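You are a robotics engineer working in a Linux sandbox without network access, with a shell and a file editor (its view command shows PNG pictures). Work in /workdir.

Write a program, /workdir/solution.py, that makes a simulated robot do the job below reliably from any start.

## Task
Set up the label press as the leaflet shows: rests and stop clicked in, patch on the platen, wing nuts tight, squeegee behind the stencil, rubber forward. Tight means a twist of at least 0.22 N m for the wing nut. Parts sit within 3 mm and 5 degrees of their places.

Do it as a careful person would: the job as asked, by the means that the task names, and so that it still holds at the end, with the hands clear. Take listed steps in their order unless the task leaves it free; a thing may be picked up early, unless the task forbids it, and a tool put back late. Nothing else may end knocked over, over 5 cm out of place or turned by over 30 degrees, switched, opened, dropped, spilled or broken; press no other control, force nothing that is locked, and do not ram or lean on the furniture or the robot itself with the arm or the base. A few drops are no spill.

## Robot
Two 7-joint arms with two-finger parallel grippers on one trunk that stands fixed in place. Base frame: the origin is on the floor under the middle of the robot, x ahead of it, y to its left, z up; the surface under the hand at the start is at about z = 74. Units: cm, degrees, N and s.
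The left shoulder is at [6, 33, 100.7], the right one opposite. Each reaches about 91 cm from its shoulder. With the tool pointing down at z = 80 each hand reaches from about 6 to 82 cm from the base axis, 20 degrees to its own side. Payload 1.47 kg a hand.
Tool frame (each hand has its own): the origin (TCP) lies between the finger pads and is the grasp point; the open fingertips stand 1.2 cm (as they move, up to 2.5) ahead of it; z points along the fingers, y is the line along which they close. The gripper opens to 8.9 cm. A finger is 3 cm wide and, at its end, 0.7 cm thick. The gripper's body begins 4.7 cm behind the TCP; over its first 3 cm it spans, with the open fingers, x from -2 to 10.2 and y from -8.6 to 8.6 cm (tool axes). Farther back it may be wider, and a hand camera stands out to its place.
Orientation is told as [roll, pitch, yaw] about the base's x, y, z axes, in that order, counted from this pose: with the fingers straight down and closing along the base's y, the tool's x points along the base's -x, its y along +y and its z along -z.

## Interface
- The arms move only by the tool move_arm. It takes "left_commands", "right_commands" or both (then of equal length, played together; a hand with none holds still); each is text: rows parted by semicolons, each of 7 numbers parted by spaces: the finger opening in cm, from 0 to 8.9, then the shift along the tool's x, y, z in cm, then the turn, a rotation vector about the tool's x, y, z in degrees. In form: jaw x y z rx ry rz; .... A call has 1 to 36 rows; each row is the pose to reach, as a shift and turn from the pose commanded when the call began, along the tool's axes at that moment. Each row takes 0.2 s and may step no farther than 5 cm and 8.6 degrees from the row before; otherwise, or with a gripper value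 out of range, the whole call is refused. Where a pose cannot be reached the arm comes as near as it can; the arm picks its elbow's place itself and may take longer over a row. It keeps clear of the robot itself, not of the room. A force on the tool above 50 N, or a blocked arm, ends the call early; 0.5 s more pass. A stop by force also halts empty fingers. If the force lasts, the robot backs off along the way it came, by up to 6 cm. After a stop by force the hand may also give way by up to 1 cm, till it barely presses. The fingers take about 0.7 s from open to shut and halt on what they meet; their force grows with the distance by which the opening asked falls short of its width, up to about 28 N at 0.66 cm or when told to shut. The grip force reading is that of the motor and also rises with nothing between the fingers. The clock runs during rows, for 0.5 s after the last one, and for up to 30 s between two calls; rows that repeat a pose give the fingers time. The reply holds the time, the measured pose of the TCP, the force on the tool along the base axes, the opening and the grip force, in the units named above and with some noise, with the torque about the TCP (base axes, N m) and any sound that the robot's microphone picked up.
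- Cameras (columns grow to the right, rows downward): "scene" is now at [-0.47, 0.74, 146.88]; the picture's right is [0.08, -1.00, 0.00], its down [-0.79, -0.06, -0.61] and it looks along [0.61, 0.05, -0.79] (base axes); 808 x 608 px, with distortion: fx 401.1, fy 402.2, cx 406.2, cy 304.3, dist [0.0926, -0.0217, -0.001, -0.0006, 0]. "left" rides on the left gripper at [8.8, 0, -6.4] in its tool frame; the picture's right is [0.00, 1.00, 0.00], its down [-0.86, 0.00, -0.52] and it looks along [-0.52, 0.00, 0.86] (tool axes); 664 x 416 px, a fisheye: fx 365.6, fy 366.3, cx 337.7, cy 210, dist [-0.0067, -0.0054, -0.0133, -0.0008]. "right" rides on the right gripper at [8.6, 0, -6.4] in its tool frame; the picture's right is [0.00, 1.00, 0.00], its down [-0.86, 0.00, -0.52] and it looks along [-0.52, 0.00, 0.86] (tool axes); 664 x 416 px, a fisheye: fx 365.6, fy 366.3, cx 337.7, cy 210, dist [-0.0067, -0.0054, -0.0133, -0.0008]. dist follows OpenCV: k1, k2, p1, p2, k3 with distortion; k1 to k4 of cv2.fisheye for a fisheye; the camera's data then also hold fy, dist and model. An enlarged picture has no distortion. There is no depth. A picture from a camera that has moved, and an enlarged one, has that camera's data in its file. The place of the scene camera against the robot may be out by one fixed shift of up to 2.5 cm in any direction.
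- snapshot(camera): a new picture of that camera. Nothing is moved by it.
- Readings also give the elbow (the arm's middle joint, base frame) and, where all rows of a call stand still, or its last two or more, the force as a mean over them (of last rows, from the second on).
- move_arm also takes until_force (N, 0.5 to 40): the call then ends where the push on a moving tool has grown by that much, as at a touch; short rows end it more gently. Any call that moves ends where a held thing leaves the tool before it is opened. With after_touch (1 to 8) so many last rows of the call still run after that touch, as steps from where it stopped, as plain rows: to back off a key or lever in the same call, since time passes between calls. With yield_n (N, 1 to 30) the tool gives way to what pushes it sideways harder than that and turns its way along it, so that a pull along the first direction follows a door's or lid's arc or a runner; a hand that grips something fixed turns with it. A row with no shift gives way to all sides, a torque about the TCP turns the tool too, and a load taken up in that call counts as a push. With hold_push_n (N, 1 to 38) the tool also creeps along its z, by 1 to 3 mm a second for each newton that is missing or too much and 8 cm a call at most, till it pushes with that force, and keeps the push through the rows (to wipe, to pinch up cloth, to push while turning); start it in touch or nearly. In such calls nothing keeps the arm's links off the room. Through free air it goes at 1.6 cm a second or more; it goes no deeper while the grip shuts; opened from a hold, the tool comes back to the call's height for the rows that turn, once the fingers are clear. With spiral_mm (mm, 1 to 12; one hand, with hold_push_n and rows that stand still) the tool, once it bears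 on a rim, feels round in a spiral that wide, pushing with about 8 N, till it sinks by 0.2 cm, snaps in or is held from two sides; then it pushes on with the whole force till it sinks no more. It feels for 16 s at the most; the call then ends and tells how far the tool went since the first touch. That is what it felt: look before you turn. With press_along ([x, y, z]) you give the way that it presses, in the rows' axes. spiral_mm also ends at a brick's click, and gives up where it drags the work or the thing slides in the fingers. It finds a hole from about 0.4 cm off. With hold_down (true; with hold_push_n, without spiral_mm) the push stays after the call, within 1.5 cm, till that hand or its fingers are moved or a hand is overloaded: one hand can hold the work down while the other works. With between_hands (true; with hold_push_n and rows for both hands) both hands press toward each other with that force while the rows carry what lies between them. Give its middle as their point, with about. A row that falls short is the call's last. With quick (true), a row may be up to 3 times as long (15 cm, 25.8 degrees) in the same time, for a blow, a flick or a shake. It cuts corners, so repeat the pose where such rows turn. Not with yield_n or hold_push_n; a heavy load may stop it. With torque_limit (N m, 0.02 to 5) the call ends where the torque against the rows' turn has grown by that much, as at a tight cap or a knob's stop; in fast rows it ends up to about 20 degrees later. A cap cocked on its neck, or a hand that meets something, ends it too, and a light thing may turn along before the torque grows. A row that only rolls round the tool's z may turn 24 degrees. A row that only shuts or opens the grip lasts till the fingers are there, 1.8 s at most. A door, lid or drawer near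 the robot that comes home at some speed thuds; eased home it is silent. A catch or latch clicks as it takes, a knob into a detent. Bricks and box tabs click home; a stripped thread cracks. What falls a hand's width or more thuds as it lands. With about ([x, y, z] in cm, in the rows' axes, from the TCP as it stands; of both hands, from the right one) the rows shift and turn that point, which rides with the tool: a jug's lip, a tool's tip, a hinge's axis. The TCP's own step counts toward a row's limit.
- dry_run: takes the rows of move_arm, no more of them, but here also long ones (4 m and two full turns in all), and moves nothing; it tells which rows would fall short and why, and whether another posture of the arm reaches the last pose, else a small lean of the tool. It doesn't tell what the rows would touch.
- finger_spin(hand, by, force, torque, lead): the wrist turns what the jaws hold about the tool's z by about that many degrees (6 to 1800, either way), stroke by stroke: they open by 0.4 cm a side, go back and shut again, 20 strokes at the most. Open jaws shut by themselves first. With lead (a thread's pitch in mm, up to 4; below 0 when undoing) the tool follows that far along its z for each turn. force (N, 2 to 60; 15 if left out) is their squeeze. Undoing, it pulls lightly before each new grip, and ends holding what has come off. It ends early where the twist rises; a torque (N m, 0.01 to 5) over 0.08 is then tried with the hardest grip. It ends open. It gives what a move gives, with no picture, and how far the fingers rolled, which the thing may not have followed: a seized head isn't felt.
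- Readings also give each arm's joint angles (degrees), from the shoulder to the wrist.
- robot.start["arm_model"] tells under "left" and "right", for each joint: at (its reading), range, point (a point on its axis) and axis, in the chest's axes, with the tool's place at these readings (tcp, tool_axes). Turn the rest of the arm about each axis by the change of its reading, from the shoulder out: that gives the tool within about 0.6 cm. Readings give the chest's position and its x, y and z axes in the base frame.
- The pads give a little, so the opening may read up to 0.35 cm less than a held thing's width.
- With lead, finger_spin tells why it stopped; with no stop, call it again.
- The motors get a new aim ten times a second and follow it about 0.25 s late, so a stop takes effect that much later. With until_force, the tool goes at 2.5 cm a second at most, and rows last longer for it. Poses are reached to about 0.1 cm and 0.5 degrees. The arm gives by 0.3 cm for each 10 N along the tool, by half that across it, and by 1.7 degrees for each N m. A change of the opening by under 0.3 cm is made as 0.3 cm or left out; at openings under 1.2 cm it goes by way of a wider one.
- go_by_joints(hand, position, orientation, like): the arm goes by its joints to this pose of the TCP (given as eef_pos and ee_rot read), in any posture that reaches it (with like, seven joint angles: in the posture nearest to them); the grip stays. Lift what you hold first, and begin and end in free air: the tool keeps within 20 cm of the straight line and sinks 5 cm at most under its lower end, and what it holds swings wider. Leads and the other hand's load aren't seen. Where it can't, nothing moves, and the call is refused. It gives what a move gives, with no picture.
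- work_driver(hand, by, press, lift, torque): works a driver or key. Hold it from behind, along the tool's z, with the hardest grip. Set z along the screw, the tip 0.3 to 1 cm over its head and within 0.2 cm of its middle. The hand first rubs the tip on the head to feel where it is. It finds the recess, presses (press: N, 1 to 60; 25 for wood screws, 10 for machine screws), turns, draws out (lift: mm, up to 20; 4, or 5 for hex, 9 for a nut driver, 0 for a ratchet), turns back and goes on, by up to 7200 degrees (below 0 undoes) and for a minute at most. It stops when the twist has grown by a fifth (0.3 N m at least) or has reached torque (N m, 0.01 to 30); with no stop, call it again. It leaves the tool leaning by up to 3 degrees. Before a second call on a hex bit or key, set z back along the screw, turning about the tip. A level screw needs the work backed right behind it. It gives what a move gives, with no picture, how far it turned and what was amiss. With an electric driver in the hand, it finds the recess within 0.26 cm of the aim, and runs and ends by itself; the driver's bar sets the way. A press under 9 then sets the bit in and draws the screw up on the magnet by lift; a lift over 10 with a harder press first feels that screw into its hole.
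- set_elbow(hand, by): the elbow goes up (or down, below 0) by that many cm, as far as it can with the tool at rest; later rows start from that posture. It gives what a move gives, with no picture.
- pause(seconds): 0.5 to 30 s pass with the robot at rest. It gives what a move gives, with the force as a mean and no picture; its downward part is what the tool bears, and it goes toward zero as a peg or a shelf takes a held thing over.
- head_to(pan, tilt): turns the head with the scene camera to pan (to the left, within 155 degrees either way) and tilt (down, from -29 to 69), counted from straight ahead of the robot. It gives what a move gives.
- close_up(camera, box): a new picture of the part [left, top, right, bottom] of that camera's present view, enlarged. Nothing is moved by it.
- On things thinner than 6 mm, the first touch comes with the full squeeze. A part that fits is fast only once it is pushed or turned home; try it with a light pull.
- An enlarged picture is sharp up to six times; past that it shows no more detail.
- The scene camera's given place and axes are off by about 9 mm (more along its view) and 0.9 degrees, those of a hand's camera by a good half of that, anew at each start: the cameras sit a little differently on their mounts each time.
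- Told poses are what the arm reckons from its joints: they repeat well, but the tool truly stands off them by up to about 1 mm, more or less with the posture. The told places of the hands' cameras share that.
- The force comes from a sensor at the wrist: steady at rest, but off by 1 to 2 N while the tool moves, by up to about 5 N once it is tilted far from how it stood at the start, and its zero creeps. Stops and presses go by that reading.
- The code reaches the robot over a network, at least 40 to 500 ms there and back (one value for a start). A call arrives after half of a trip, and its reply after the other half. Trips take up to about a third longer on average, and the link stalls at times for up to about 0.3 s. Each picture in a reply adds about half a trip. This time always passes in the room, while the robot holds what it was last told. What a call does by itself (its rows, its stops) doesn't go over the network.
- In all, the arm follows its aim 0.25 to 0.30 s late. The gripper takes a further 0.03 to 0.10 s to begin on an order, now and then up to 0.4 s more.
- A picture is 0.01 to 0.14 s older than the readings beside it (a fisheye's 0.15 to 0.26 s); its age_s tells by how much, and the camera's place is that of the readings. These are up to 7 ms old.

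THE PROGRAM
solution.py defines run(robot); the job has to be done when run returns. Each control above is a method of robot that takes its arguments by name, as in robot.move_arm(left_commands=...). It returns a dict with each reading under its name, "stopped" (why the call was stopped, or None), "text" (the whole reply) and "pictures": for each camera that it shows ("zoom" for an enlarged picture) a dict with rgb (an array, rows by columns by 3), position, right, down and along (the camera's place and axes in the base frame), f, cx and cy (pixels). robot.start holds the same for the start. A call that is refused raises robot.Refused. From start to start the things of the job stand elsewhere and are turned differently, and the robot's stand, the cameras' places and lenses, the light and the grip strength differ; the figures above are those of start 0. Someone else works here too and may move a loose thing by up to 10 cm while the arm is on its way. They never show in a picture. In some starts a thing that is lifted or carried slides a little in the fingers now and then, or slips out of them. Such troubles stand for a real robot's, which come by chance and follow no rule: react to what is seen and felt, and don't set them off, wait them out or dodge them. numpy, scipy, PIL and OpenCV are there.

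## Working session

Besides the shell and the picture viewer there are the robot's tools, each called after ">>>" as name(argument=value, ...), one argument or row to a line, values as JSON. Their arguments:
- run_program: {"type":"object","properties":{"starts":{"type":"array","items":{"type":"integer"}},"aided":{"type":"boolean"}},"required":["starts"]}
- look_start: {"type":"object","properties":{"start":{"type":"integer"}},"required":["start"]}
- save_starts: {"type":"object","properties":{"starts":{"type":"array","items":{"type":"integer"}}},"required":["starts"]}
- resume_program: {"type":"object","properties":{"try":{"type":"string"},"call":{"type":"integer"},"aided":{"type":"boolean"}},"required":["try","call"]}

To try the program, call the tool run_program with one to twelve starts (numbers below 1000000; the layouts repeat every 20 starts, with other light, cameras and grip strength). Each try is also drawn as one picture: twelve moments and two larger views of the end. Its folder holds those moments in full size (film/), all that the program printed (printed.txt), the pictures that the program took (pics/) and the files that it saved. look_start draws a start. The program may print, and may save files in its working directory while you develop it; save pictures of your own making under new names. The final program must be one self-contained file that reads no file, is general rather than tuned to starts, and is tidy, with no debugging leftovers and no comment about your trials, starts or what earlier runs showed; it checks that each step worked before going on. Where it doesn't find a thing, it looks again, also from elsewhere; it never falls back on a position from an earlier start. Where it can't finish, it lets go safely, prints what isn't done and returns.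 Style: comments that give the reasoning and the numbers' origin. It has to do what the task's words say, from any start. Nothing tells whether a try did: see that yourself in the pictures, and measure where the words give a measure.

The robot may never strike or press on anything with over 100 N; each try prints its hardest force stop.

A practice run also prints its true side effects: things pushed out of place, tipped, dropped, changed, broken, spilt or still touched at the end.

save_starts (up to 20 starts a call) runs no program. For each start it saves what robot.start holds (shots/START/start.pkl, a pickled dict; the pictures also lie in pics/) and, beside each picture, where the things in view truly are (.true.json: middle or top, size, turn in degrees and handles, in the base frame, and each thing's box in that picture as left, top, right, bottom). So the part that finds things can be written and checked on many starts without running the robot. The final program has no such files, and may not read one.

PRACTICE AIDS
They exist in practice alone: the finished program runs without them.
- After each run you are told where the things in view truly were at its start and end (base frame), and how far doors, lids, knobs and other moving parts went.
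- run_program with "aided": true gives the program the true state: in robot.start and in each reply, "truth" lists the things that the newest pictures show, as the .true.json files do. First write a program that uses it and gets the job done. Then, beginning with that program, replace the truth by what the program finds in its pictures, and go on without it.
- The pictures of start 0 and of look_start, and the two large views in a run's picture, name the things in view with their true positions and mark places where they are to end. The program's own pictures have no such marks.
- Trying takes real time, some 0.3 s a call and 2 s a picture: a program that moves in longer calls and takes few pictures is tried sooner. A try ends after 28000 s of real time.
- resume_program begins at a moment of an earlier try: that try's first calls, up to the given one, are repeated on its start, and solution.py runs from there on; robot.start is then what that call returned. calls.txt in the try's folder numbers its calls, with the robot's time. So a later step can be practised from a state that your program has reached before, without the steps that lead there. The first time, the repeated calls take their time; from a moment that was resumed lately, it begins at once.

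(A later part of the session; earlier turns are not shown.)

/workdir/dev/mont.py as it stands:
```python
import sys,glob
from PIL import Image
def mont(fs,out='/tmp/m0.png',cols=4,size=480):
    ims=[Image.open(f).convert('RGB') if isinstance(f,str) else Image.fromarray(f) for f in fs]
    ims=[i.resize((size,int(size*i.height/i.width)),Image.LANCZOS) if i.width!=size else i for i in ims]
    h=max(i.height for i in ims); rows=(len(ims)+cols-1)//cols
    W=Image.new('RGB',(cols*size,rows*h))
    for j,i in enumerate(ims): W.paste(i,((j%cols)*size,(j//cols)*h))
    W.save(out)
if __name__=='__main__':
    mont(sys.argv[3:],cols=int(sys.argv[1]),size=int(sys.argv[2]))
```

```bash
cd /workdir; cat src/g_survey.py src/h_plan.py src/i_handling.py
```

```text
# ---------------------------------------------------------------------------------------------
# Taking stock of the table
# ---------------------------------------------------------------------------------------------

STOCK = {"rest": 2, "stop": 1, "platen": 1, "patch": 1, "spacer": 2, "screen": 1, "bar": 1,
         "nut": 2, "squeegee": 1}

# Places (x, outward y, twist) 32 cm over the table, above the leaflet's top. From the first three
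# each hand sees its half of what the arms can reach; the others are for looking again.
OVERVIEW = [(40, 6, 50), (40, 32, 15), (58, 28, 15)]
SECOND_LOOK = [(58, 8, 70), (45, 42, 300), (55, 25, 120), (42, 15, 190)]

SURE = 0.55  # true matches score from 0.6 up, chance ones under this


def overview(bench, places):
    views = []
    for arm in bench.arms:
        for x, y, twist in places:
            pose = arm.upright((x, -y * arm.sign, bench.level + 32), twist)
            if arm.posture(pose) is not None:
                views.append(bench.look_from(arm, pose, 272))
    return views


def table_tones(views, level):
    """The table's colour: the median over the strip of it that lies before the robot."""
    grid = np.array(list(itertools.product(range(30, 60), range(-45, 45), [level])))
    return np.median(np.vstack([sample(view.tones, view.pixels(grid[view.clear(grid, [])])[None])[0]
                                for view in views]), axis=0)


def find_press(views, level):
    """The press's rough pose, sought within 25 cm of the middle of both arms' reach, or None."""
    middle = np.array([48, 0, level + BOARD_TOP])
    poses = [pose for view in views if view.holds(view.pixels(middle))
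             for pose in guesses(view, PRESS_KIND, view.pixels(middle), level, 25)]
    ranked = rank(views, PRESS_KIND, poses, [], 3)
    return ranked[0][1] if ranked and ranked[0][0] > 0.4 else None


def calibrate(bench, arm, views):
    """Finds how the camera sits on the hand, and where the press is, to about half a millimetre.

    Seen from four sides, the press must come out in one place, and the pads must lie where the
    tool's frame has them; the spreads are the errors that the task gives for the cameras.
    """
    pads, press = pad_outline(round(arm.gap, 1)), bench.press
    for reach in (0.6, 0.1):
        def press_at(unknowns):
            return press @ nudge([*unknowns[6:9], 0, 0, unknowns[9]])

        def sight(view, shape, pose_at, others):
            return view, shape, lambda u: inv(view.camera @ nudge(u[:6])) @ pose_at(u), others

        plate = [(PLATE, press @ hinged(bench.plate_angle))]
        unknowns, share = align([sight(view, PRESS, press_at, plate) for view in views]
                                + [sight(view, pads, lambda _, hand=view.hand: hand, None)
                                   for view in views], [0.6] * 3 + [0.7] * 3 + [1, 1, 1, 2], reach)
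        arm.mount, press = arm.mount @ nudge(unknowns[:6]), press_at(unknowns)
    if share < 0.35:
        raise Trouble(f"the press's edges don't fit the {arm.side} hand's pictures")
    arm.press = bench.press = press


def measure_plate(bench, views):
    """The hinge plate's angle: of fits from several first guesses, the one with most edges."""
    def fit(guess):
        (change,), share = align(
            [(view, PLATE, lambda u, back=inv(view.camera) @ view.arm.press: back @ hinged(guess + u[0]),
              [(PRESS, view.arm.press)]) for view in views], [10], 0.3)
        return share, guess + change

    bench.plate_angle = max(fit(guess) for guess in range(0, 100, 12))[1]


def take_stock(bench):
    """Finds the press, the leaflet and every part, and calibrates both hand cameras."""
    views = overview(bench, OVERVIEW)
    for arm in bench.arms:
        arm.table_tones = table_tones([view for view in views if view.arm is arm], bench.level)
    bench.press = find_press(views, bench.level)
    if bench.press is None:
        views += overview(bench, SECOND_LOOK)
        bench.press = find_press(views, bench.level)
    if bench.press is None:
        raise Trouble("the press is not to be seen")
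    bench.leaflet = find_leaflet(views, bench.press)

    close = []
    for arm in bench.arms[::-1]:
        close += bench.inspect(carry(bench.press, (-14, 0, BOARD_TOP)), 27, 4, arm)
        calibrate(bench, arm, [view for view in views + close if view.arm is arm])
    bench.level = np.mean([arm.press[2, 3] for arm in bench.arms])
    bench.leaflet = find_leaflet(views, bench.press)
    measure_plate(bench, close)
    enter_finds(bench, views, [*STOCK, "holder"])
    for name in STOCK:
        complete(bench, name)


def missing(bench, name):
    return STOCK.get(name, 1) - sum(thing.name == name for thing in bench.things)


def support(bench, points):
    """The height of the highest surface of the table, the press or its parts under each point."""
    tops = np.full(len(points), bench.level)
    for shape, pose in [(PRESS, bench.press)] + [(thing.shape, thing.pose)
                                                 for thing in bench.things if thing.placed]:
        local = carry(inv(pose), points)
        for solid in shape.solids:
            over = ((solid.min(0) < local) & (local < solid.max(0)))[:, :2].all(1)
            tops[over] = np.maximum(tops[over], pose[2, 3] + solid[:, 2].max())
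    return tops


def levels_under(bench, view, pixel):
    """The levels on which a thing seen at this pixel could rest: the table, and the surfaces of
    the press that its sight line meets."""
    heights = bench.level + np.arange(0, 9, 0.25)
    tops = support(bench, view.ground(np.tile(pixel, (len(heights), 1)), heights[:, None] + 0.5))
    return {bench.level, *tops[np.abs(tops - heights) <= 0.13]}


def is_vacant(bench, shape, pose):
    """Whether a find lies within the arms' range, and not where another thing is known to be."""
    def core(shape, pose):  # a point inside it, off its middle, where there may be a hole
        return carry(pose, [0.7 * shape.solids[0].mean(0) + 0.3 * shape.solids[0][0]])

    x, y, _ = core(shape, pose)[0]
    return 15 < x < 95 and abs(y) < 75 and all(
        other.distance(core(shape, inv(place) @ pose), 0.1) > 0
        and shape.distance(core(other, inv(pose) @ place), 0.1) > 0
        for other, place in bench.obstacles())


def finds(bench, views, name):
    """[(score, pose)] of things of this name that the views show and that aren't known yet."""
    kind = KINDS[name]
    lookalikes = [(LEAFLET, bench.leaflet)] + [
        (thing.shape, thing.pose) for thing in bench.things
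        if thing.placed and KINDS[thing.name].tints[0] == kind.tints[0]]
    if kind.tints[0] == "grey":
        lookalikes += [(FITTINGS, bench.press), (PLATE, bench.press @ hinged(bench.plate_angle))]
    else:
        lookalikes += [(SOCKETS, bench.press)]
    poses = []
    for view in views:
        view.cover(lookalikes)
        poses += [pose for pixel in blobs(view, kind, bench.level)
                  for level in levels_under(bench, view, pixel)
                  for pose in guesses(view, kind, pixel, level, 1 + kind.shape.radius / 2)
                  if is_vacant(bench, kind.shape, pose)
                  and abs(support(bench, carry(pose, [kind.shape.middle]))[0] - level) < 0.2]
    return rank(views, kind, poses, bench.obstacles(), 4 + 2 * STOCK.get(name, 1))


def enter_finds(bench, views, names):
    """Enters the missing things of these names, surest first: one spot holds only one thing."""
    found = [(score, name, pose) for name in names for score, pose in finds(bench, views, name)]
    for score, name, pose in sorted(found, key=lambda find: -find[0]):
        if score > SURE and missing(bench, name) and is_vacant(bench, SHAPES[name], pose):
            bench.things.append(Thing(name, pose))
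            if name == "patch" and abs(pose[2, 3] - bench.level - ON_PATCH_REST[2, 3]) < 0.1:
                bench.things = [thing for thing in bench.things if thing.name != "patch rest"]
                bench.things.append(Thing("patch rest", pose @ inv(ON_PATCH_REST)))


def complete(bench, name):
    """Looks for what is missing of this name: over the whole table, and then from elsewhere."""
    views = []
    for places in (OVERVIEW, SECOND_LOOK):
        if missing(bench, name):
            views += overview(bench, places)
            enter_finds(bench, views, [name])
    if missing(bench, name):
        raise Trouble(f"a {name} is not to be seen")


# ---------------------------------------------------------------------------------------------
# Choosing arm and grasp
# ---------------------------------------------------------------------------------------------

Grasp = collections.namedtuple("Grasp", "pose width cost")  # pose: the tool in the thing's frame
Plan = collections.namedtuple("Plan", "cost arm grasp goal")

ANY_YAW = range(0, 360, 30)
HOVER = 6.0  # how far over its grasp the hand takes its last look, and lifts the thing to

# Grasps from above: (width, the fingertips' place on the thing, yaws, cost). Yaw 0 closes along
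# the thing's y. The tips stay 1.5 mm or more over what the thing stands on. The squeegee is held
# high, because the ribs on the fingers' backs have to stay over the screen's frame.
GRASPS = {
    "rest": [(1.8, (0, 0, 2.0), ANY_YAW, 0)],
    "stop": [(1.6, (0, 0, 2.6), ANY_YAW, 0)],
    "platen": [(5.6, (0, y, 0.6), (90, 270), abs(y)) for y in (0, -2, 2)],
    "patch": [(5.2, (0, 0, 0.15), (90, 270), 0)],
    "spacer": [(2.4, (0, 0, 0.2), ANY_YAW, 0)],
    "screen": [(3.2, (7.8, 0, 0.45), (90, 270), 0), (2.2, (0, 8.9, 0.45), (0, 180), 1),
               (2.2, (-1, -8.9, 0.45), (0, 180), 1), (2.2, (-8.3, 0, 0.45), (90, 270), 2)],
    "bar": [(2.4, (0, y, 0.2), (90, 270), abs(y)) for y in (0, -2.5, 2.5)],
    "nut": [(4.16, (0, 0, 0.8), (0, 180), 0), (0.44, (0, 0, 1.35), (90, 270), 1.5)],
    "squeegee": [(4.2, (0, 0, 0.72), (90, 270), 0)],
}

# Grasps of a thing on its side, whose x then points down: (width, the fingertips' place, yaws,
# the fingers' slant from its axis). A pad is 3.2 cm wide; these places keep its one corner off
# the table as the thing lies, and its other corner off the ground once the thing is stood up.
# Grasps along the thing's axis only serve to fetch it out of a tight spot.
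ACROSS, ALONG = (0, 180), (90, 270)
SIDE_GRASPS = {
    "rest": [(1.8, (0.7, 0, 2.5), ACROSS, 90), (1.8, (0.0, 0, 2.35), ACROSS, 60),
             (1.8, (-0.6, 0, 1.8), ACROSS, 30), (3.7, (0.7, 0, 1.85), ALONG, 90)],
    "stop": [(1.6, (0.6, 0, 3.2), ACROSS, 90), (1.6, (-0.1, 0, 2.6), ACROSS, 60),
             (1.6, (-0.7, 0, 2.2), ACROSS, 30), (5.2, (0.6, 0, 2.6), ALONG, 90)],
    "nut": [(4.16, (0.72, 0, 1.7), ACROSS, 90), (2.3, (0.72, 0, 1.15), ALONG, 90)],
}


def is_upright(pose):
    return pose[2, 2] > 0.7


def grasps(name, pose):
    def tool(width, tips, yaw, slant=0):  # pads give by about 0.25 cm in the grip
        return (shift(*tips) @ turn(y=-slant) @ turn(z=yaw) @ DOWN
                @ shift(z=-fingertip(max(width - 0.25, 0))))

    if not is_upright(pose):
        return [Grasp(tool(width, tips, yaw, slant), width, 0)
                for width, tips, yaws, slant in SIDE_GRASPS[name] for yaw in yaws]
    found = [Grasp(tool(width, tips, yaw), width, cost)
             for width, tips, yaws, cost in GRASPS[name] for yaw in yaws]
    if name == "spacer":  # narrower than a pad, so the pad can stand aside from an obstacle
        found += [Grasp(grasp.pose @ shift(x=x), grasp.width, 1) for grasp in found for x in (-0.7, 0.7)]
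    # Leaning by 12 degrees, over a corner of the pads, gains 5 cm of reach.
    for grasp, side in itertools.product(list(found), (-1, 1)):
        corner = shift(1.5 * side, 0, fingertip(grasp.width))
        found.append(Grasp(grasp.pose @ corner @ turn(y=-12 * side) @ inv(corner), grasp.width,
                           grasp.cost + 5))
    return found


def opening_at(bench, thing, tool, width):
    """The opening for fingers round a thing of this width, with the room to their sides; the
    widest that leaves as much room outside them as inside, or failing that the best."""
    def rate(spare):
        opening = round(min(width + 2 * spare, OPEN), 1)
        if bench.room(hand_shape(opening), tool, thing, 0.1) < 0.03:
            return -1, opening
        return min(spare, bench.room(hand_shape(opening), shift(z=0.6) @ tool, thing, 0.7)), opening

    best = rate(0.7)
    return best if best[0] > 0.5 else max(best, rate(0.45), rate(0.25))


def effort(bench, arm, thing, tool, width, rise):
    """The cost of having the tool here, and rise above it: infinite without reach or room."""
    joints = arm.posture(tool)
    if joints is None or arm.posture(shift(z=rise) @ tool, joints) is None:
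        return np.inf
    room, _ = opening_at(bench, thing, tool, width)
    if room < 0.1:
        return np.inf
    # A stretched elbow (joint 4 under 50 degrees) and a wrist near its limit leave no reserve.
    return (6 * (0.7 - room) + max(50 - joints[3], 0) / 15 + max(abs(joints[6]) - 140, 0) / 15
            + abs(joints[6]) / 1000)


def plan(bench, thing, pose, goals, rise, last):
    """The cheapest way to take a thing from the pose to one of the goals in one grasp, or None.
    In its last grasp a nut has to be held by its wing tips and from straight above, to be turned."""
    options, known = sorted(grasps(thing.name, pose), key=lambda grasp: grasp.cost), {}
    if last and thing.name == "nut":
        options = [grasp for grasp in options if grasp.cost == 0 and is_upright(pose)]

    def cost(arm, tool, width, rise):
        key = (arm.side, width, rise, *tool.round(2).flat)
        if key not in known:
            known[key] = effort(bench, arm, thing, tool, width, rise)
        return known[key]

    best = Plan(np.inf, None, None, None)
    for grasp in options:
        for arm in bench.arms:
            if grasp.cost >= best.cost:
                break
            first = grasp.cost + cost(arm, pose @ grasp.pose, grasp.width, HOVER)
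            for goal in goals if first < best.cost else []:
                total = first + cost(arm, goal @ grasp.pose, grasp.width, rise)
                if total < best.cost:
                    best = Plan(total, arm, grasp, goal)
    return best if best.arm else None


def free_spots(bench, thing):
    """Places on the table with 4 cm of room all round the thing, each at least 10 cm from the
    ones before, nearest first. The table's edge isn't known, so none lies nearer to the robot
    than the things on it do."""
    reach = thing.shape.radius + 4
    disc = Shape([rod(reach, 0.1, 3)], step=2)
    nearest = min(carry(pose, shape.corners)[:, 0].min() for shape, pose in bench.obstacles())
    spots = [np.array([x, y, bench.level]) for x in np.arange(nearest + reach - 3, 70, 2.5)
             for y in np.arange(-45, 46, 2.5)]
    taken = []
    for spot in sorted(spots, key=lambda spot: norm(spot - (40, 0, bench.level))):
        if (all(norm(spot - other) >= 10 for other in taken)
                and bench.room(disc, shift(*spot), thing, 0.05) > 0):
            taken.append(spot)
            yield shift(*spot)


# A nut tips onto its foot from up to 45 degrees, so it may be let go leaning by 27, on its rim;
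# the hand that took it from above then slants by only 63 degrees and stays off the table.
LEANING = shift(x=0.9) @ turn(y=27) @ shift(x=-0.9)


def plan_stopover(bench, thing, goals, rise):
    """A first move to a free spot: to stand a nut up, to turn a thing round for another grasp,
    or to pass it to the other arm. A spot from which one grasp leads to the goal comes first.
    Returns the plan, and the pose in which the thing will rest."""
    as_it_is = UPRIGHT if is_upright(thing.pose) else KINDS[thing.name].restings[1][0]
    ways = [(as_it_is, as_it_is, True)]  # how it is let go, how it rests, whether it is the last stop
    if thing.name == "nut" and not is_upright(thing.pose):
        ways = [(LEANING, UPRIGHT, True), (LEANING, UPRIGHT, False), (as_it_is, as_it_is, False)]
    spots = list(itertools.islice(free_spots(bench, thing), 8))
    for (release, resting, last), spot in itertools.product(ways, spots):
        options = []
        for place in (spot @ turn(z=yaw) for yaw in range(0, 360, 45)):
            first = plan(bench, thing, thing.pose, [place @ release], 4.0, False)
            second = first and plan(bench, thing, place @ resting, goals, rise, True) if last else first
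            if second:
                options.append((first.cost + second.cost, first, place @ resting))
        if options:
            return min(options, key=lambda option: option[0])[1:]
    raise Trouble(f"no grasp brings the {thing.name} to its place")


# ---------------------------------------------------------------------------------------------
# Picking up and putting down
# ---------------------------------------------------------------------------------------------

def frame_for(thing):
    """Half the width, in the camera's pixels, of a picture that holds the thing at close range."""
    return 272 if thing.shape.radius > 6 else 200


def review(bench, thing):
    """Finds a loose thing afresh in close pictures from two sides, or seeks it elsewhere."""
    views = bench.inspect(thing.middle, 21 + thing.shape.radius)
    bench.things.remove(thing)
    enter_finds(bench, views, [thing.name])
    complete(bench, thing.name)
    return [other for other in bench.things if other.name == thing.name][-1]


def confirm(bench, thing, view):
    """Corrects a thing's pose by a picture; fails if it doesn't show about where it should."""
    others = bench.obstacles(thing)
    pose, share = settle([view], thing.shape, thing.pose, others, 0.2)
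    if 0.7 * agreement([view], KINDS[thing.name], pose, others) + 0.3 * share < 0.45:
        raise Trouble(f"the {thing.name} is not where it was")
    thing.pose = pose


def rise(arm, height, stride=1.0):
    return arm.move(shift(z=height) @ arm.pose, stride)


def pick(bench, thing, arm, grasp):
    view = bench.look_from(arm, shift(z=HOVER) @ thing.pose @ grasp.pose, frame_for(thing))
    confirm(bench, thing, view)
    tool = thing.pose @ grasp.pose
    arm.set_jaw(opening_at(bench, thing, tool, grasp.width)[1])
    arm.home_in(shift(z=3) @ tool)
    if arm.move(tool, 0.3, until_force=4):
        raise Trouble(f"the fingers met something on their way round the {thing.name}")
    arm.home_in(tool)
    arm.set_jaw(0)
    if not -0.55 < arm.gap - grasp.width < 0.25:
        raise Trouble(f"the fingers shut to {arm.gap} cm on the {thing.name}")
    arm.load, arm.grip, arm.width = thing, inv(grasp.pose), arm.gap
    rise(arm, 1.5, 0.3)
    rise(arm, HOVER - 1.5)
    check_load(arm)


def check_load(arm):
    if arm.gap < arm.width - 0.3:
        raise Trouble(f"the {arm.load.name} slipped out of the fingers")


def measure_grip(bench, arm, view):
    """Where the held thing truly sits in the fingers."""
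    pads = shift(z=fingertip(arm.gap) - 0.6)

    def grip(step):
        return pads @ nudge(step) @ inv(pads) @ arm.grip

    sight = view, arm.load.shape, lambda step: inv(view.camera) @ view.hand @ grip(step), []
    step, share = align([sight], [0.2, 0.05, 0.05, 1.5, 2, 0.7], 0.2)
    arm.grip = grip(step)
    return share


def measure_press(bench, arm, view):
    """Where the press lies to this arm in this posture: tool poses are off by up to 1 mm."""
    plate = hinged(bench.plate_angle)
    others = [(thing.shape, thing.pose) for thing in bench.things if thing.placed]
    others += [(arm.load.shape, view.hand @ arm.grip)] if arm.load else []
    back, middle = inv(view.camera), arm.press @ shift(x=-10)

    def press(step):
        return middle @ shift(*step[:2]) @ turn(z=step[2]) @ shift(x=10)

    step, share = align([(view, PRESS, lambda step: back @ press(step), others + [(PLATE, arm.press @ plate)]),
                         (view, PLATE, lambda step: back @ press(step) @ plate, others)],
                        [0.1, 0.1, 0.2], 0.12)
    return press(step)


def lower(arm, goal, beyond=0.4):
    """Lowers the load till it meets something; returns how far over the goal it then is."""
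    arm.move(shift(z=-beyond) @ goal @ inv(arm.grip), 0.15, until_force=4)
    return (arm.pose @ arm.grip)[2, 3] - goal[2, 3]


def let_go(bench, arm, pose):
    """Opens the fingers as far as there is room, and draws them up off the thing."""
    thing, arm.load = arm.load, None
    thing.pose = pose
    arm.set_jaw(opening_at(bench, thing, arm.pose, arm.width + 0.2)[1])
    rise(arm, HOVER)


def fetch(bench, name, goals, height):
    """Picks up a thing of this name in a grasp that suits one of the goals, by way of stopovers
    where need be. Returns the arm and that goal."""
    thing = min((thing for thing in bench.things if thing.name == name and not thing.placed),
                key=lambda thing: (not is_upright(thing.pose), norm(thing.middle - goals[0][:3, 3])))
    for _ in range(4):
        thing = review(bench, thing)
        direct = plan(bench, thing, thing.pose, goals, height, last=True)
        if direct:
            pick(bench, thing, direct.arm, direct.grasp)
            return direct.arm, direct.goal
        (_, arm, grasp, goal), resting = plan_stopover(bench, thing, goals, height)
        pick(bench, thing, arm, grasp)
        bench.travel(arm, shift(z=4) @ goal @ grasp.pose)
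        check_load(arm)
        arm.move(shift(z=1) @ goal @ grasp.pose, 1.0)
        lower(arm, goal, 0.0)
        let_go(bench, arm, resting)
    raise Trouble(f"the {name} would not come to lie fit for its grasp")
```

```bash
cd /workdir; cat dev/x1.py dev/hooks.py dev/lg.sh dev/lab.py; ls runs/011_start18 runs/011_start18/pics | head -30; head -c 1500 runs/011_start18/calls.txt
```

```text
def fold(bench):
    def tool(angle, yaw, off=0.0):
        return (bench.press @ shift(*carry(hinged(angle), (-4.6, 0, PLATE_TOP + off))) @ shift(x=0.6)
                @ turn(z=yaw) @ DOWN @ shift(z=-fingertip(0)))
    a0=bench.plate_angle
    arm,yaw=max(itertools.product(bench.arms,(90,270)),key=lambda o: -1 if o[0].posture(tool(a0,o[1],1)) is None else o[0].posture(tool(a0,o[1],1))[3])
    bench.travel(arm, shift(z=5)@tool(a0,yaw,1))
    arm.set_jaw(0)
    arm.move(tool(a0,yaw,1),1.0,until_force=4)
    arm.move(tool(a0,yaw,0),.2,until_force=4)
    for lo in np.arange(a0-10,-12,-10):
        lo=max(lo,-2)
        arm.play([tool(a,yaw) for a in np.linspace(lo+8,lo,5)]+[tool(lo,yaw)]*2,until_force=25)
        v=arm.look(); measure_plate(bench,[v])
    rise(arm,7); v=arm.look(); measure_plate(bench,[v]); bench.plate_angle=0

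def fit(bench,name,local,entry):
    arm,goal=fetch(bench,name,[bench.press@g for g in local],entry+2)
    g=inv(bench.press)@goal
    measure_grip(bench,arm,arm.look(frame_for(arm.load)))
    bench.travel(arm,shift(z=entry+2)@goal@inv(arm.grip)); check_load(arm)
    v=arm.look(frame_for(arm.load)); measure_grip(bench,arm,v); goal=measure_press(bench,arm,v)@g
    arm.home_in(shift(z=entry+.4)@goal@inv(arm.grip))
    left=lower(arm,goal)
    return arm,goal,left

def run(robot):
    bench=Bench(robot); take_stock(bench); fold(bench)
    anyy=lambda x,y,z:[shift(x,y,z)@turn(z=a) for a in ANY_YAW]; two=lambda x,z:[shift(x,0,z)@turn(z=a) for a in (0,180)]
    for name,s in (('stop',YELLOW_SOCKET),('rest',RED_SOCKETS[0]),('rest',RED_SOCKETS[1])):
        arm,goal,left=fit(bench,name,anyy(*s,1.0),.8); goal=shift(z=-.4)@goal
        for k in range(3): lower(arm,goal,.2)
        t=arm.load; let_go(bench,arm,goal); t.placed=True
        top=t.shape.corners[:,2].max()
        T=arm.pose.copy(); T[:3,3]=carry(goal,(0,0,top+fingertip(0)))
        arm.set_jaw(0); arm.home_in(shift(z=1.5)@T)
        arm.move(T,.15,until_force=4)
        for k in range(4): arm.move(shift(z=-.3)@arm.pose,.1,until_force=10); log('   tip over final top %.2f'%(arm.pose[2,3]-T[2,3]))
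        rise(arm,6); arm.set_jaw(OPEN); v=arm.look(); log(_true(v,name,goal))
    for name,G,entry in [('platen',two(-15.1,1.8),1.3),('patch',two(-15.1,3.8),.2)]+[('spacer',anyy(*s,3.5),5) for s in STUDS]+[('screen',[shift(-11.95,0,4.3)],4.2),('bar',two(-4,6.1),2.4),('squeegee',[shift(-9.2,0,4.45)],2.7)]:
        arm,goal,left=fit(bench,name,G,entry)
        if left>.25:
            arm.rows([np.zeros(6)]*3,hold_push_n=8,spiral_mm=4); log(arm.reply['text'][-400:])
            d=arm.pose@arm.grip; goal[:2,3]=d[:2,3]; left=lower(arm,goal)
        t=arm.load; let_go(bench,arm,goal); t.placed=True
        arm.set_jaw(OPEN); v=arm.look(272); log(_true(v,name,goal))


# ===== dev hooks =====
import sys, pickle, time, traceback
np.set_printoptions(precision=2, suppress=True, linewidth=220)
_LOG = None; _N = [0]; _VIEWS = []; _TRUTH = {}; _B = [None]
_KIND={'white platen':'platen','black patch':'patch','orange spacer':'spacer','violet label screen':'screen','clamp bar':'bar','label squeegee':'squeegee','red screen rest':'rest','yellow side stop':'stop','wing nut':'nut','stop holder':'holder','patch rest':'patch rest'}
def log(*a):
    print(*a, file=_LOG, flush=True)
def _rel(p):
    b=_B[0]
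    return carry(inv(b.press), p) if b is not None and b.press is not None else p
class _Robot:
    def __init__(s, r): s._r=r; s.start=r.start; s.Refused=r.Refused
    def __getattr__(s, name):
        f=getattr(s._r, name)
        def g(**kw):
            _N[0]+=1
            try: r=f(**kw)
            except s.Refused as e: log('  #%d REFUSED'%_N[0], name, e); raise
            if name=='close_up':
                s.truth=r.get('truth',[]); return r
            side=kw.get('hand') or ('left' if 'left_commands' in kw else 'right' if 'right_commands' in kw else None)
            if side is None: return r
            opts={k:v for k,v in kw.items() if not k.endswith('commands') and k not in('hand','position','orientation','like')}
            rows=kw.get(side+'_commands','').split(';')
            extra={k:v for k,v in r.items() if not k.startswith(('left_','right_','chest','head')) and k not in('stopped','text','time_s','pictures','truth') and v}
            log('  #%d'%_N[0], '%.0fs'%r['time_s'], name[:4], side[0], len(rows), 'jaw',rows[0].split()[:1], opts or '', _rel(np.array(r[side+'_eef_pos'])), r[side+'_ee_rot'], 'F',r[side+'_contact_force'],'M',r[side+'_wrist_torque'],'gap',r[side+'_finger_gap'], 'q357',np.array(r[side+'_joint angles'])[[2,4,6]].round(), 'STOP '+str(r['stopped']) if r['stopped'] else '', extra or '')
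            return r
        return g
_init=Bench.__init__
def _i(s, robot): _init(s, robot); _B[0]=s
Bench.__init__=_i
_look=Arm.look
def _l(s, half=220):
    v=_look(s, half); v.n=_N[0]; v.truth=s.robot.truth; b=_B[0]
    _VIEWS.append(dict(n=v.n, side=s.side, pose=s.pose.copy(), gap=s.gap, mount=s.mount.copy(), tones=s.table_tones, press=s.press, truth=v.truth, told=v.told, f=v.focal, centre=v.centre, grip=s.grip if s.load else None, load=s.load.name if s.load else None,
        bench=dict(level=b.level, press=b.press, leaflet=b.leaflet, plate=b.plate_angle, things=[(t.name,t.pose.copy(),t.placed) for t in b.things])))
    pickle.dump(_VIEWS, open('views.pkl','wb')); log('  #%d picture'%v.n, s.side[0]); return v
Arm.look=_l
def _true(view, name, pose):
    c=carry(pose, SHAPES[name].middle); e=[e for e in view.truth if _KIND.get(e['name'])==name]
    if not e: return ''
    e=min(e, key=lambda e: norm(c-e['centre'])); return 'vs truth %s tilt %s'%(c-e['centre'], e['tilt'])
def _six(T): return np.r_[T[:3,3], turn_of(T)]
def _wrap(name, after=None, before=None):
    f=globals()[name]
    def g(*a, **k):
        x=before(*a, **k) if before else None
        r=f(*a, **k)
        if after: after(x, r, *a, **k)
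        return r
    globals()[name]=g
_wrap('finds', lambda x,r,b,views,name: log(' finds',name,[(round(float(s),2),*_rel(carry(T,SHAPES[name].middle)).round(1).tolist(),'up' if is_upright(T) else 'side') for s,T in r[:4]], _true(views[-1],name,r[0][1]) if r else ''))
_wrap('calibrate', lambda x,r,b,arm,v: log(' calib',arm.side,_six(arm.mount),_six(arm.press)))
_wrap('measure_plate', lambda x,r,b,v: log(' plate',b.plate_angle))
_wrap('confirm', lambda x,r,b,t,v: log(' confirm',t.name,_six(inv(x)@t.pose),_true(v,t.name,t.pose),'score %.2f'%(0.7*agreement([v],KINDS[t.name],t.pose,b.obstacles(t))+.3*settle([v],t.shape,t.pose,b.obstacles(t),.03)[1])), lambda b,t,v: t.pose.copy())
_wrap('measure_grip', lambda x,r,b,arm,v,*a: log(' grip',arm.load.name,_six(arm.grip@inv(x)),'moved mid',carry(arm.grip,arm.load.shape.middle)-carry(x,arm.load.shape.middle),r,_true(v,arm.load.name,v.hand@arm.grip)), lambda b,arm,v,*a: arm.grip.copy())
_wrap('measure_press', lambda x,r,b,arm,v: log(' press',_six(inv(x)@r),'abs',r[:3,3]), lambda b,arm,v: arm.press.copy())
_wrap('pick', None, lambda b,t,arm,g: log('PICK',t.name,arm.side,'cost',g.cost,'width',g.width,_rel(t.middle)))
_wrap('lower', lambda x,r,*a,**k: log(' lower left %.2f'%r))
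_tinit=Trouble.__init__
def _ti(s,*a): _tinit(s,*a); log('TROUBLE',*a)
Trouble.__init__=_ti
_run=run
def run(robot):
    global _LOG
    _LOG=open('log.txt','w'); t=time.process_time()
    try: _run(_Robot(robot))
    except Exception: log(traceback.format_exc()); print(traceback.format_exc()[-300:])
    log('cpu %.0f'%(time.process_time()-t))
#!/bin/bash
# compact log view: lg.sh run_dir
sed -e 's/np.float64//g' -e "s/'//g" -e 's/"[a-z]* joints allow a turn about the tools z of": \[[^]]*\]//' -e 's/{}//' -e 's/  */ /g' -e 's/\[ /[/g' -e 's/ \]/]/g' -e 's/, / /g' -e 's/until_force/uf/' -e 's/q357 \[[^]]*\]//' -e 's/-0\.0 /0 /g' -e 's/\b0\.0\b/0/g' -e 's/stopped in row/row/' -e 's/(\(right\|left\) hand)://' -e 's/the force on the tool changed by as much.*as was asked[^{]*/touch/' -e 's/\.000//' -e 's/ move / /' -e 's/  */ /g' -e 's/ *$//' /workdir/runs/$1/log.txt
import glob,pickle,sys,time,types
for f in sorted(glob.glob('/workdir/src/[a-h]_*.py')): exec(compile(open(f).read(),f,'exec'))
from mont import mont
np.set_printoptions(precision=2,suppress=True,linewidth=200)
def load(run):
    L=pickle.load(open(glob.glob(f'/workdir/runs/{run}/log.pkl')[0],'rb')); TR=list(L[-1].values()); arms={s:types.SimpleNamespace(side=s,mount=np.eye(4)) for s in('left','right')}
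    V=[]
    for l in L[:-1]:
        a=arms[l['side']]; a.pose=l['pose']; a.gap=l['gap']; v=View(l['pic'],a); v.tag=l['tag']; V.append(v)
    return V,TR,arms
def draw(v,items,crop=None,im=None,size=None):
    im=(255*(v.rgb/255.)**.7).astype('uint8') if im is None else im; k=2; im=cv2.resize(im,None,fx=k,fy=k); U=[]
    for sh,T,o in items:
        s=v.edges(sh,T,o); u=v.pixels(carry(T,sh.points[s])); U.append(u)
        for p in u: cv2.circle(im,tuple(int(c) for c in (p*k+.5*(k-1))*4),5,(0,255,255),-1,16,2)
    if crop is not None:
        U=np.vstack(U)*k; c=(U.min(0)+U.max(0))/2; h=(U.max(0)-U.min(0)).max()/2+crop; im=cv2.getRectSubPix(im,(int(2*h),int(2*h)),tuple(map(float,c)))
    return im
def plate_pose(a): return shift(z=HINGE_HEIGHT)@turn(y=a)@shift(z=-HINGE_HEIGHT)
RUNS=['010_start%d'%k for k in (100,101,102,103,104,106,109,110,112,113,114,116)]
runs/011_start18:
calls.txt
film
film.png
log.txt
pics
printed.txt
solution.py
views.pkl

runs/011_start18/pics:
000_left.json
000_left.png
000_right.json
000_right.png
000_scene.json
000_scene.png
010_zoom.json
010_zoom.png
016_zoom.json
016_zoom.png
021_zoom.json
021_zoom.png
030_zoom.json
030_zoom.png
036_zoom.json
036_zoom.png
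041_zoom.json
041_zoom.png
047_zoom.json
1 3.1 s move_arm
2 4.8 s go_by_joints
3 5.7 s move_arm
4 8.0 s move_arm
5 9.8 s go_by_joints
6 10.8 s move_arm
7 12.0 s pause
8 12.2 s close_up
9 15.1 s move_arm
10 16.4 s go_by_joints
11 17.3 s move_arm
12 18.6 s pause
13 18.8 s close_up
14 21.6 s move_arm
15 23.3 s move_arm
16 24.5 s pause
17 24.7 s close_up
18 27.8 s move_arm
19 28.7 s move_arm
20 32.4 s move_arm
21 34.0 s go_by_joints
22 34.9 s move_arm
23 36.1 s pause
24 36.3 s close_up
25 39.0 s move_arm
26 40.3 s go_by_joints
27 41.2 s move_arm
28 42.4 s pause
29 42.6 s close_up
30 45.5 s move_arm
31 47.2 s move_arm
32 48.4 s pause
33 48.6 s close_up
34 54.8 s move_arm
35 56.0 s go_by_joints
36 56.9 s move_arm
37 58.1 s pause
38 58.3 s close_up
39 62.2 s move_arm
40 63.5 s go_by_joints
41 64.4 s move_arm
42 65.6 s pause
43 65.8 s close_up
44 69.7 s move_arm
45 70.6 s move_arm
46 71.8 s pause
47 72.0 s close_up
48 75.9 s move_arm
49 76.8 s move_arm
50 78.0 s pause
51 78.2 s close_up
52 84.4 s move_arm
53 87.9 s move_arm
54 90.0 s go_by_joints
55 90.9 s move_arm
56 96.0 s move_arm
57 98.1 s go_by_joints
58 99.0 s move_arm
59 100.2 s pause
60 100.4 s close_up
61 104.3 s move_arm
62 105.2 s move_arm
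63 106.4 s pause
64 106.6 s close_up
65 110.5 s move_arm
66 111.5 s move_arm
67 112.7 s pause
68 112.9 s close_up
69 116.8 s move_arm
70 118.1 s go_by_joints
71 119.0 s move_arm
72 120.2 s pause
73 120.4 s close_up
74 144.8 s move_arm
75 148.1 s move_arm
76 150.2 s go_by_joints
77 151.1 s move_arm
78 155.8 s move_arm
79 159.9 s
```

```bash
cd /workdir; dev/lg.sh 011_start18 | tail -135 | cut -c1-230; cat runs/011_start18/printed.txt | head -50
```

```text
 #468 782s l 1 jaw [8.900] [2.34 29.44 25.35] [0.1 8.0 122.9] F [1.1 0.9 -1.2] M [-0.16 0.14 -0.02] gap 8.84
 #470 picture l
 finds screen [(0.82 -0.8 34.6 0.9 up) (0.76 0.1 35.1 0.9 up)] vs truth [0.1 -0.03 0.07] tilt 0
PICK screen left cost 0 width 3.2 [-0.81 34.6 0.91]
 #471 789s l 20 jaw [8.900] [-3.64 30.93 13.71] [1.9 -0.4 -118.2] F [0.8 0.7 -1.6] M [-0.11 0.1 0.01] gap 8.84
 #472 792s l 9 jaw [8.900] [-7.64 30.9 8.97] [0 -0.2 -62.5] F [1.1 0.6 -1.1] M [-0.09 0.15 0.01] gap 8.84
 #473 792s l 1 jaw [8.900] [-7.79 31.09 8.83] [0 -0.2 -62.6] F [0.9 0.4 -0.9] M [-0.05 0.13 0.01] gap 8.84
 #475 picture l
 confirm screen [0.03 -0.03 0. 0. 0. -0.01] vs truth [0.06 -0.01 0.07] tilt 0 score 0.82
 #476 796s l 2 jaw [4.600] [-7.79 31.07 8.83] [0 -0.2 -62.6] F [0.9 0.4 -0.9] M [-0.06 0.13 0.01] gap 4.55
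 #477 797s l 4 jaw [4.600] [-7.76 31.02 5.96] [-0.1 0.1 -62.7] F [1.1 0.6 -1.2] M [-0.08 0.16 0.01] gap 4.55
 #478 800s l 11 jaw [4.600] {uf: 4} [-7.77 30.98 2.94] [-0.1 0.1 -62.6] F [1.0 0.5 -0.9] M [-0.07 0.15 0] gap 4.55
 #479 801s l 2 jaw [4.600] [-7.76 30.99 2.96] [-0.1 0.1 -62.6] F [1.0 0.5 -0.8] M [-0.08 0.14 0.01] gap 4.55
 #480 803s l 2 jaw [0] [-7.78 30.98 2.96] [-0.1 0.1 -62.2] F [1.1 0.9 -1.3] M [-0.15 0.15 0.05] gap 3.19
 #481 805s l 5 jaw [0] [-7.78 30.97 4.46] [-0.1 -0.1 -62.2] F [1.1 0.4 -2.9] M [-0.12 0.28 0] gap 3.19
 #482 806s l 5 jaw [0] [-7.82 31.01 8.97] [-0.1 -0.1 -62.2] F [0.7 0.5 -3.1] M [-0.13 0.23 0] gap 3.19
 #484 picture l
 grip screen [0.03 -0. -0. 0.02 -0.13 0.21] moved mid [-0. -0. -0.] 0.7020713157728139 vs truth [0.08 0.02 0.07] tilt 0
 #485 813s l 20 jaw [0] [-2.89 14.63 15.33] [-0.2 0.1 -179.0] F [1.1 1.0 -2.7] M [-0.01 0.17 0.01] gap 3.19
 #486 817s l 14 jaw [0] [-4.19 0.06 15.] [-0.1 0.2 90.2] F [0.7 0.8 -3.0] M [-0.09 -0.04 0] gap 3.19
 #487 818s go_b l 1 jaw [] [-4.15 0.1 15.01] [0 0.3 90.1] F [0.8 0.5 -2.9] M [-0.07 -0.03 0] gap 3.19
 #488 819s l 1 jaw [0] [-4.2 0.03 13.48] [0 0.3 90.1] F [0.6 0.4 -3.0] M [-0.05 -0.04 0.01] gap 3.19
 #490 picture l
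 grip screen [-0.03 -0.05 0.02 -0.18 -0.25 -0.18] moved mid [-0.02 -0.05 -0.] 0.7872435594945779 vs truth [0.05 -0.09 0.08] tilt 0
 press [0.06 -0.06 0. 0. 0. -0.06] abs [54.65 4.87 74.08]
 #491 822s l 3 jaw [0] [-4.05 -0.13 11.79] [-0.1 0.2 90.2] F [0.8 0.5 -2.8] M [-0.07 -0.02 0.01] gap 3.19
 #492 823s l 2 jaw [0] [-4.03 -0.12 11.9] [-0.1 0.2 90.2] F [0.8 0.6 -2.9] M [-0.08 -0.02 0] gap 3.19
 #493 828s l 20 jaw [0] {uf: 4} [-4. -0.14 8.94] [-0.4 0.2 89.7] F [0.6 0.9 -3.0] M [-0.13 -0.01 0.03] gap 3.19
 #494 831s l 14 jaw [0] {uf: 4} [-4.02 -0.08 7.27] [-0.1 0.3 90.2] F [1.0 0.4 -2.8] M [-0.06 0.01 0] gap 3.19 STOP row 14 touch
 lower left 0.02
 #495 833s l 2 jaw [4.800] [-4.06 -0.1 7.25] [-0.1 0.8 90.2] F [0.9 0.3 -1.0] M [-0.04 0.13 0] gap 4.75
 #496 835s l 7 jaw [4.800] [-4.05 -0.08 13.23] [-0.1 0.8 90.2] F [0.9 0.4 -1.3] M [-0.05 0.13 0] gap 4.75
 #497 836s l 2 jaw [8.900] [-4.04 -0.1 13.27] [-0.1 0.8 90.2] F [0.6 0.4 -0.9] M [-0.06 0.09 0] gap 8.89
 #499 picture l
vs truth [0. -0.12 0.08] tilt 0
 #500 842s l 18 jaw [8.900] [-31.72 11.82 19.75] [0.2 8.0 -15.1] F [1.3 0.5 -0.8] M [-0.05 0.22 0.02] gap 8.89
 #501 843s l 1 jaw [8.900] [-31.74 11.79 19.78] [0.2 8.0 -15.0] F [0.9 0.4 -1.1] M [-0.05 0.16 0.02] gap 8.89
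 #503 picture l
 #504 849s l 15 jaw [8.900] [-28.93 7.11 19.7] [-0.1 8.1 75.1] F [1.0 1.1 -0.9] M [-0.17 0.15 -0.01] gap 8.89
 #505 850s go_b l 1 jaw [] [-28.91 7.13 19.71] [-0.1 8.1 75.0] F [1.4 0.9 -0.8] M [-0.14 0.21 -0.02] gap 8.89
 #506 851s l 1 jaw [8.900] [-29.03 7.1 19.75] [-0.2 8.1 74.9] F [1.4 1.1 -0.6] M [-0.15 0.21 -0.01] gap 8.89
 #508 picture l
 finds bar [(0.85 -27.9 10.8 0.5 up)] vs truth [0.06 0.02 0.07] tilt 0
PICK bar right cost 0 width 2.4 [-27.93 10.83 0.51]
 #509 856s l 10 jaw [8.900] [-26.48 36.97 26.06] [0 -0.2 47.4] F [0.8 0.4 -0.7] M [-0.05 0.1 0.01] gap 8.89
 #510 859s go_b l 1 jaw [] [-26.52 36.96 26.05] [-0.2 -0.3 47.3] F [0.9 0.8 -1.2] M [-0.11 0.14 0] gap 8.89
 #511 860s l 1 jaw [8.900] [-26.51 37.02 26.06] [0.2 0.1 47.3] F [1.2 0.9 -1.3] M [-0.12 0.17 0.01] gap 8.89
 #512 864s r 20 jaw [8.900] [-18.38 0.15 18.01] [0.2 -0.4 -95.4] F [0.7 -0.6 -0.1] M [0.06 0.11 0.01] gap 8.89
 #513 867s r 4 jaw [8.900] [-27.82 10.81 13.36] [-0.2 0.4 -106.0] F [0.3 -0.6 -0.1] M [0.08 0.06 0.02] gap 8.89
 #514 869s go_b r 1 jaw [] [-27.85 10.81 13.4] [-0.1 0.5 -105.9] F [0.3 -0.5 -0.1] M [0.06 0.05 0.02] gap 8.89
 #515 870s r 2 jaw [8.900] [-27.9 10.87 8.68] [0 0 -105.8] F [0.5 -0.3 0.2] M [0.04 0.08 0.01] gap 8.89
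 #517 picture r
 confirm bar [0.14 0.03 0. 0. 0. -0.02] vs truth [-0.08 0.03 0.07] tilt 0 score 0.88
 #518 874s r 2 jaw [3.800] [-27.93 10.83 8.67] [0 -0.1 -105.9] F [0.5 -0.6 0] M [0.07 0.09 0.02] gap 3.81
 #519 875s r 4 jaw [3.800] [-28.11 10.88 5.75] [0 -0.1 -105.8] F [0.6 -0.4 0] M [0.05 0.1 0.02] gap 3.81
 #520 876s r 2 jaw [3.800] [-27.98 10.78 5.64] [0 -0.1 -105.9] F [0.3 -0.6 0] M [0.07 0.07 0.01] gap 3.81
 #521 877s r 2 jaw [3.800] [-28.13 10.87 5.81] [-0.1 0.3 -105.5] F [0.3 -0.7 0] M [0.09 0.06 0.01] gap 3.81
 #522 878s r 2 jaw [3.800] [-28.14 10.77 5.63] [0.1 -0.2 -105.5] F [0.2 -0.4 -0.1] M [0.05 0.04 0.01] gap 3.81
 #523 880s r 2 jaw [3.800] [-28.05 10.88 5.76] [-0.1 0.3 -106.0] F [0.2 -0.4 -0.2] M [0.04 0.05 0.01] gap 3.81
 #524 882s r 11 jaw [3.800] {uf: 4} [-28.06 10.83 2.61] [0.1 -0.2 -105.5] F [0.2 -0.6 0] M [0.08 0.05 0.01] gap 3.81
 #525 884s r 2 jaw [3.800] [-28.07 10.84 2.77] [0.1 -0.2 -106.0] F [0.2 -0.7 0] M [0.09 0.05 0.02] gap 3.81
 #526 885s r 2 jaw [3.800] [-28.05 10.79 2.75] [0 0.2 -105.5] F [0.3 -0.5 -0.1] M [0.06 0.05 0.01] gap 3.81
 #527 886s r 2 jaw [3.800] [-28.14 10.89 2.74] [0 0.2 -106.0] F [0.2 -0.2 0] M [0.02 0.04 0.01] gap 3.81
 #528 887s r 2 jaw [3.800] [-28.03 10.85 2.68] [-0.2 -0.2 -105.7] F [0.4 -0.5 -0.1] M [0.07 0.07 0.01] gap 3.81
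 #529 888s r 2 jaw [3.800] [-28.14 10.82 2.64] [-0.2 -0.2 -105.7] F [0.4 -0.6 0] M [0.09 0.08 0.01] gap 3.81
 #530 890s r 2 jaw [0] [-28.12 10.83 2.66] [0.1 -0.1 -105.7] F [0.1 -1.4 2.1] M [0.02 0.04 0.01] gap 2.4
 #531 892s r 5 jaw [0] [-28.15 10.83 4.18] [0.1 -0.1 -105.7] F [0.6 -0.6 -1.1] M [0.08 0.11 0.01] gap 2.4
 #532 893s r 5 jaw [0] [-28.06 10.76 8.7] [0.1 -0.1 -105.8] F [0.3 -0.4 -0.7] M [0.06 0.06 0.01] gap 2.4
 #534 picture r
 grip bar [0.03 -0.03 -0.01 0.65 -0.27 0.22] moved mid [0.02 -0.05 -0.01] 0.8556384901631087 vs truth [-0.11 -0. 0.07] tilt 0
 #535 898s r 9 jaw [0] [-3.97 -0.07 14.63] [0.5 0.2 -89.9] F [0.4 -0.7 -1.3] M [0.09 0.06 0.02] gap 2.4
 #536 898s r 1 jaw [0] [-3.91 0.08 13.34] [0.9 0.7 -89.8] F [0.3 -0.6 -0.4] M [0.09 0.05 0.01] gap 2.4
 #538 picture r
 grip bar [0.01 -0.02 0.01 -0.59 0.27 -0.06] moved mid [0.02 0.01 0.01] 0.8602163519682998 vs truth [-0.03 0. 0.05] tilt 1
 press [0.04 0.02 0. 0. 0. -0.06] abs [54.53 5. 74.06]
 #539 901s r 3 jaw [0] [-3.89 -0.05 11.57] [0 -0.3 -89.8] F [0.3 -0.7 -0.9] M [0.09 0.06 0.01] gap 2.4
 #540 902s r 2 jaw [0] [-3.88 -0.06 11.65] [0 0.2 -89.8] F [0.4 -0.6 -1.1] M [0.08 0.07 0.02] gap 2.4
 #541 904s r 2 jaw [0] [-3.9 0.03 11.57] [-0.1 0.2 -89.8] F [0.1 -0.7 -1.2] M [0.09 0.03 0.02] gap 2.4
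 #542 905s r 2 jaw [0] [-3.95 0. 11.58] [0 -0.3 -90.4] F [0.2 -0.6 -1.0] M [0.07 0.05 0.01] gap 2.4
 #543 906s r 2 jaw [0] [-3.94 -0.02 11.57] [0.5 0.3 -89.8] F [0.5 -0.6 -0.9] M [0.08 0.08 0.01] gap 2.4
 #544 911s r 20 jaw [0] {uf: 4} [-3.88 -0.02 8.74] [0.2 -0.1 -89.9] F [0.7 -0.7 0] M [0.17 0.05 -0.02] gap 2.4 STOP row 20 touch
 lower left -0.05
 #545 912s r 2 jaw [4] [-3.89 -0.02 8.74] [0.2 -0.1 -89.9] F [0.3 -0.7 -0.1] M [0.09 0.06 0.01] gap 4.05
 #546 914s r 7 jaw [4] [-3.91 -0.04 14.77] [0.2 -0.1 -89.9] F [0.4 -0.6 -0.1] M [0.08 0.07 0] gap 4.05
 #547 916s r 2 jaw [8.900] [-3.87 -0.04 14.76] [-0.3 -0.1 -89.9] F [0.4 -0.6 0] M [0.08 0.07 0.01] gap 8.89
 #549 picture r
vs truth [-0.07 0. 0.06] tilt 0
 #550 921s r 13 jaw [8.900] [-24.29 -32.48 17.52] [0 7.6 -14.9] F [0.5 -1.0 0] M [0.14 0.09 -0.01] gap 8.89
 #551 922s go_b r 1 jaw [] [-24.26 -32.45 17.57] [-0.2 7.7 -15.0] F [0.4 -0.2 0.2] M [0.04 0.07 0] gap 8.89
 #552 923s r 1 jaw [8.900] [-24.27 -32.47 17.57] [0.4 7.9 -14.9] F [0.4 -0.8 0.2] M [0.09 0.08 0] gap 8.89
 #554 picture r
 #555 928s r 15 jaw [8.900] [-20.81 -30.57 17.65] [0 7.8 -105.0] F [0.3 -1.1 0.1] M [0.14 0.05 0.02] gap 8.89
 #556 929s go_b r 1 jaw [] [-20.85 -30.59 17.67] [-0.1 7.8 -104.8] F [0.3 -0.8 0.1] M [0.11 0.05 0.02] gap 8.89
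 #557 930s r 1 jaw [8.900] [-20.74 -30.47 17.58] [-0.1 7.9 -105.3] F [0.5 -0.6 0] M [0.08 0.08 0.02] gap 8.89
 #559 picture r
 finds squeegee [(0.81 -21.5 -33.3 0.8 up)] vs truth [-0.08 -0.12 0.07] tilt 0
PICK squeegee left cost 0 width 4.2 [-21.46 -33.3 0.81]
 #560 936s r 11 jaw [8.900] [-26.49 -47.04 25.99] [0.2 -0.1 -47.1] F [0.4 -0.7 0] M [0.1 0.09 0.01] gap 8.89
 #561 937s go_b r 1 jaw [] [-26.48 -47.06 25.96] [0.2 -0.1 -46.8] F [0.6 -0.6 0] M [0.07 0.11 0.01] gap 8.89
 #562 938s r 1 jaw [8.900] [-26.51 -46.91 26.11] [0.2 -0.2 -47.4] F [0.4 -0.8 0] M [0.11 0.07 0.01] gap 8.89
 #563 944s l 20 jaw [8.900] [-4.15 -3.89 23.77] [-0.7 -0.4 114.4] F [0.7 0.7 -1.2] M [-0.09 0.11 0.01] gap 8.89
 #564 947s l 10 jaw [8.900] [-21.45 -33.31 9.14] [0 0.1 149.2] F [0.7 0.7 -1.4] M [-0.1 0.1 0.01] gap 8.89
 #565 949s go_b l 1 jaw [] [-21.44 -33.31 9.17] [0 -0.2 149.1] F [0.9 0.7 -1.5] M [-0.1 0.14 0.01] gap 8.89
 #566 950s l 1 jaw [8.900] [-21.46 -33.32 9.19] [-0.2 0.3 149.6] F [1.2 0.5 -1.3] M [-0.06 0.18 0.01] gap 8.89
 #568 picture l
 confirm squeegee [0.03 -0.13 0. 0. 0. 0.14] vs truth [0.05 -0.15 0.07] tilt 0 score 0.66
 #569 953s l 2 jaw [5.600] [-21.46 -33.32 9.09] [-0.3 0.3 149.6] F [0.7 0.4 -1.5] M [-0.04 0.11 0.01] gap 5.61
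 #570 954s l 4 jaw [5.600] [-21.34 -33.32 6.08] [0.3 0 149.1] F [0.4 0.3 -1.4] M [-0.04 0.06 0] gap 5.61
 #571 956s l 2 jaw [5.600] [-21.31 -33.34 6.19] [0.4 0 149.6] F [0.5 0.4 -1.6] M [-0.05 0.08 0.01] gap 5.61
 #572 957s l 2 jaw [5.600] [-21.38 -33.29 6.08] [-0.4 0.1 149.6] F [1.0 0.3 -1.3] M [-0.02 0.14 0.01] gap 5.61
 #573 958s l 2 jaw [5.600] [-21.36 -33.42 6.18] [-0.1 -0.3 149.6] F [0.7 0 -1.4] M [0 0.11 0.01] gap 5.61
 #574 959s l 2 jaw [5.600] [-21.32 -33.24 6.09] [0 0 149.3] F [1.0 0.4 -1.6] M [-0.05 0.15 0] gap 5.57
 #575 962s l 10 jaw [5.600] {uf: 4} [-21.33 -33.36 3.17] [0 0.1 149.3] F [1.0 0.8 -1.4] M [-0.1 0.14 0] gap 5.61
 #576 964s l 2 jaw [0] [-21.33 -33.36 3.18] [0 0.1 149.3] F [0.7 0.5 -1.3] M [-0.07 0.1 0.01] gap 0
TROUBLE the fingers shut to 0 cm on the squeegee
Traceback (most recent call last):
 File "solution.py" line 1429 in run
 try: _run(_Robot(robot))
 ~~~~^^^^^^^^^^^^^^^
 File "solution.py" line 1355 in run
 arm,goal,left=fit(bench,name,G,entry)
 ~~~^^^^^^^^^^^^^^^^^^^^
 File "solution.py" line 1332 in fit
 arm,goal=fetch(bench,name,[bench.press@g for g in local],entry+2)
 ~~~~~^^^^^^^^^^^^^^^^^^^^^^^^^^^^^^^^^^^^^^^^^^^^^^^^^^^
 File "solution.py" line 1303 in fetch
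 pick(bench thing direct.arm direct.grasp)
 ~~~~^^^^^^^^^^^^^^^^^^^^^^^^^^^^^^^^^^^^^^^^
 File "solution.py" line 1410 in g
 r=f(*a **k)
 File "solution.py" line 1239 in pick
 raise Trouble(f"the fingers shut to {arm.gap} cm on the {thing.name}")
<run_path>.Trouble: the fingers shut to 0 cm on the squeegee

cpu 45
m, direct.grasp)
    ~~~~^^^^^^^^^^^^^^^^^^^^^^^^^^^^^^^^^^^^^^^^
  File "solution.py", line 1410, in g
    r=f(*a, **k)
  File "solution.py", line 1239, in pick
    raise Trouble(f"the fingers shut to {arm.gap} cm on the {thing.name}")
<run_path>.Trouble: the fingers shut to 0.0 cm on the squeegee
```

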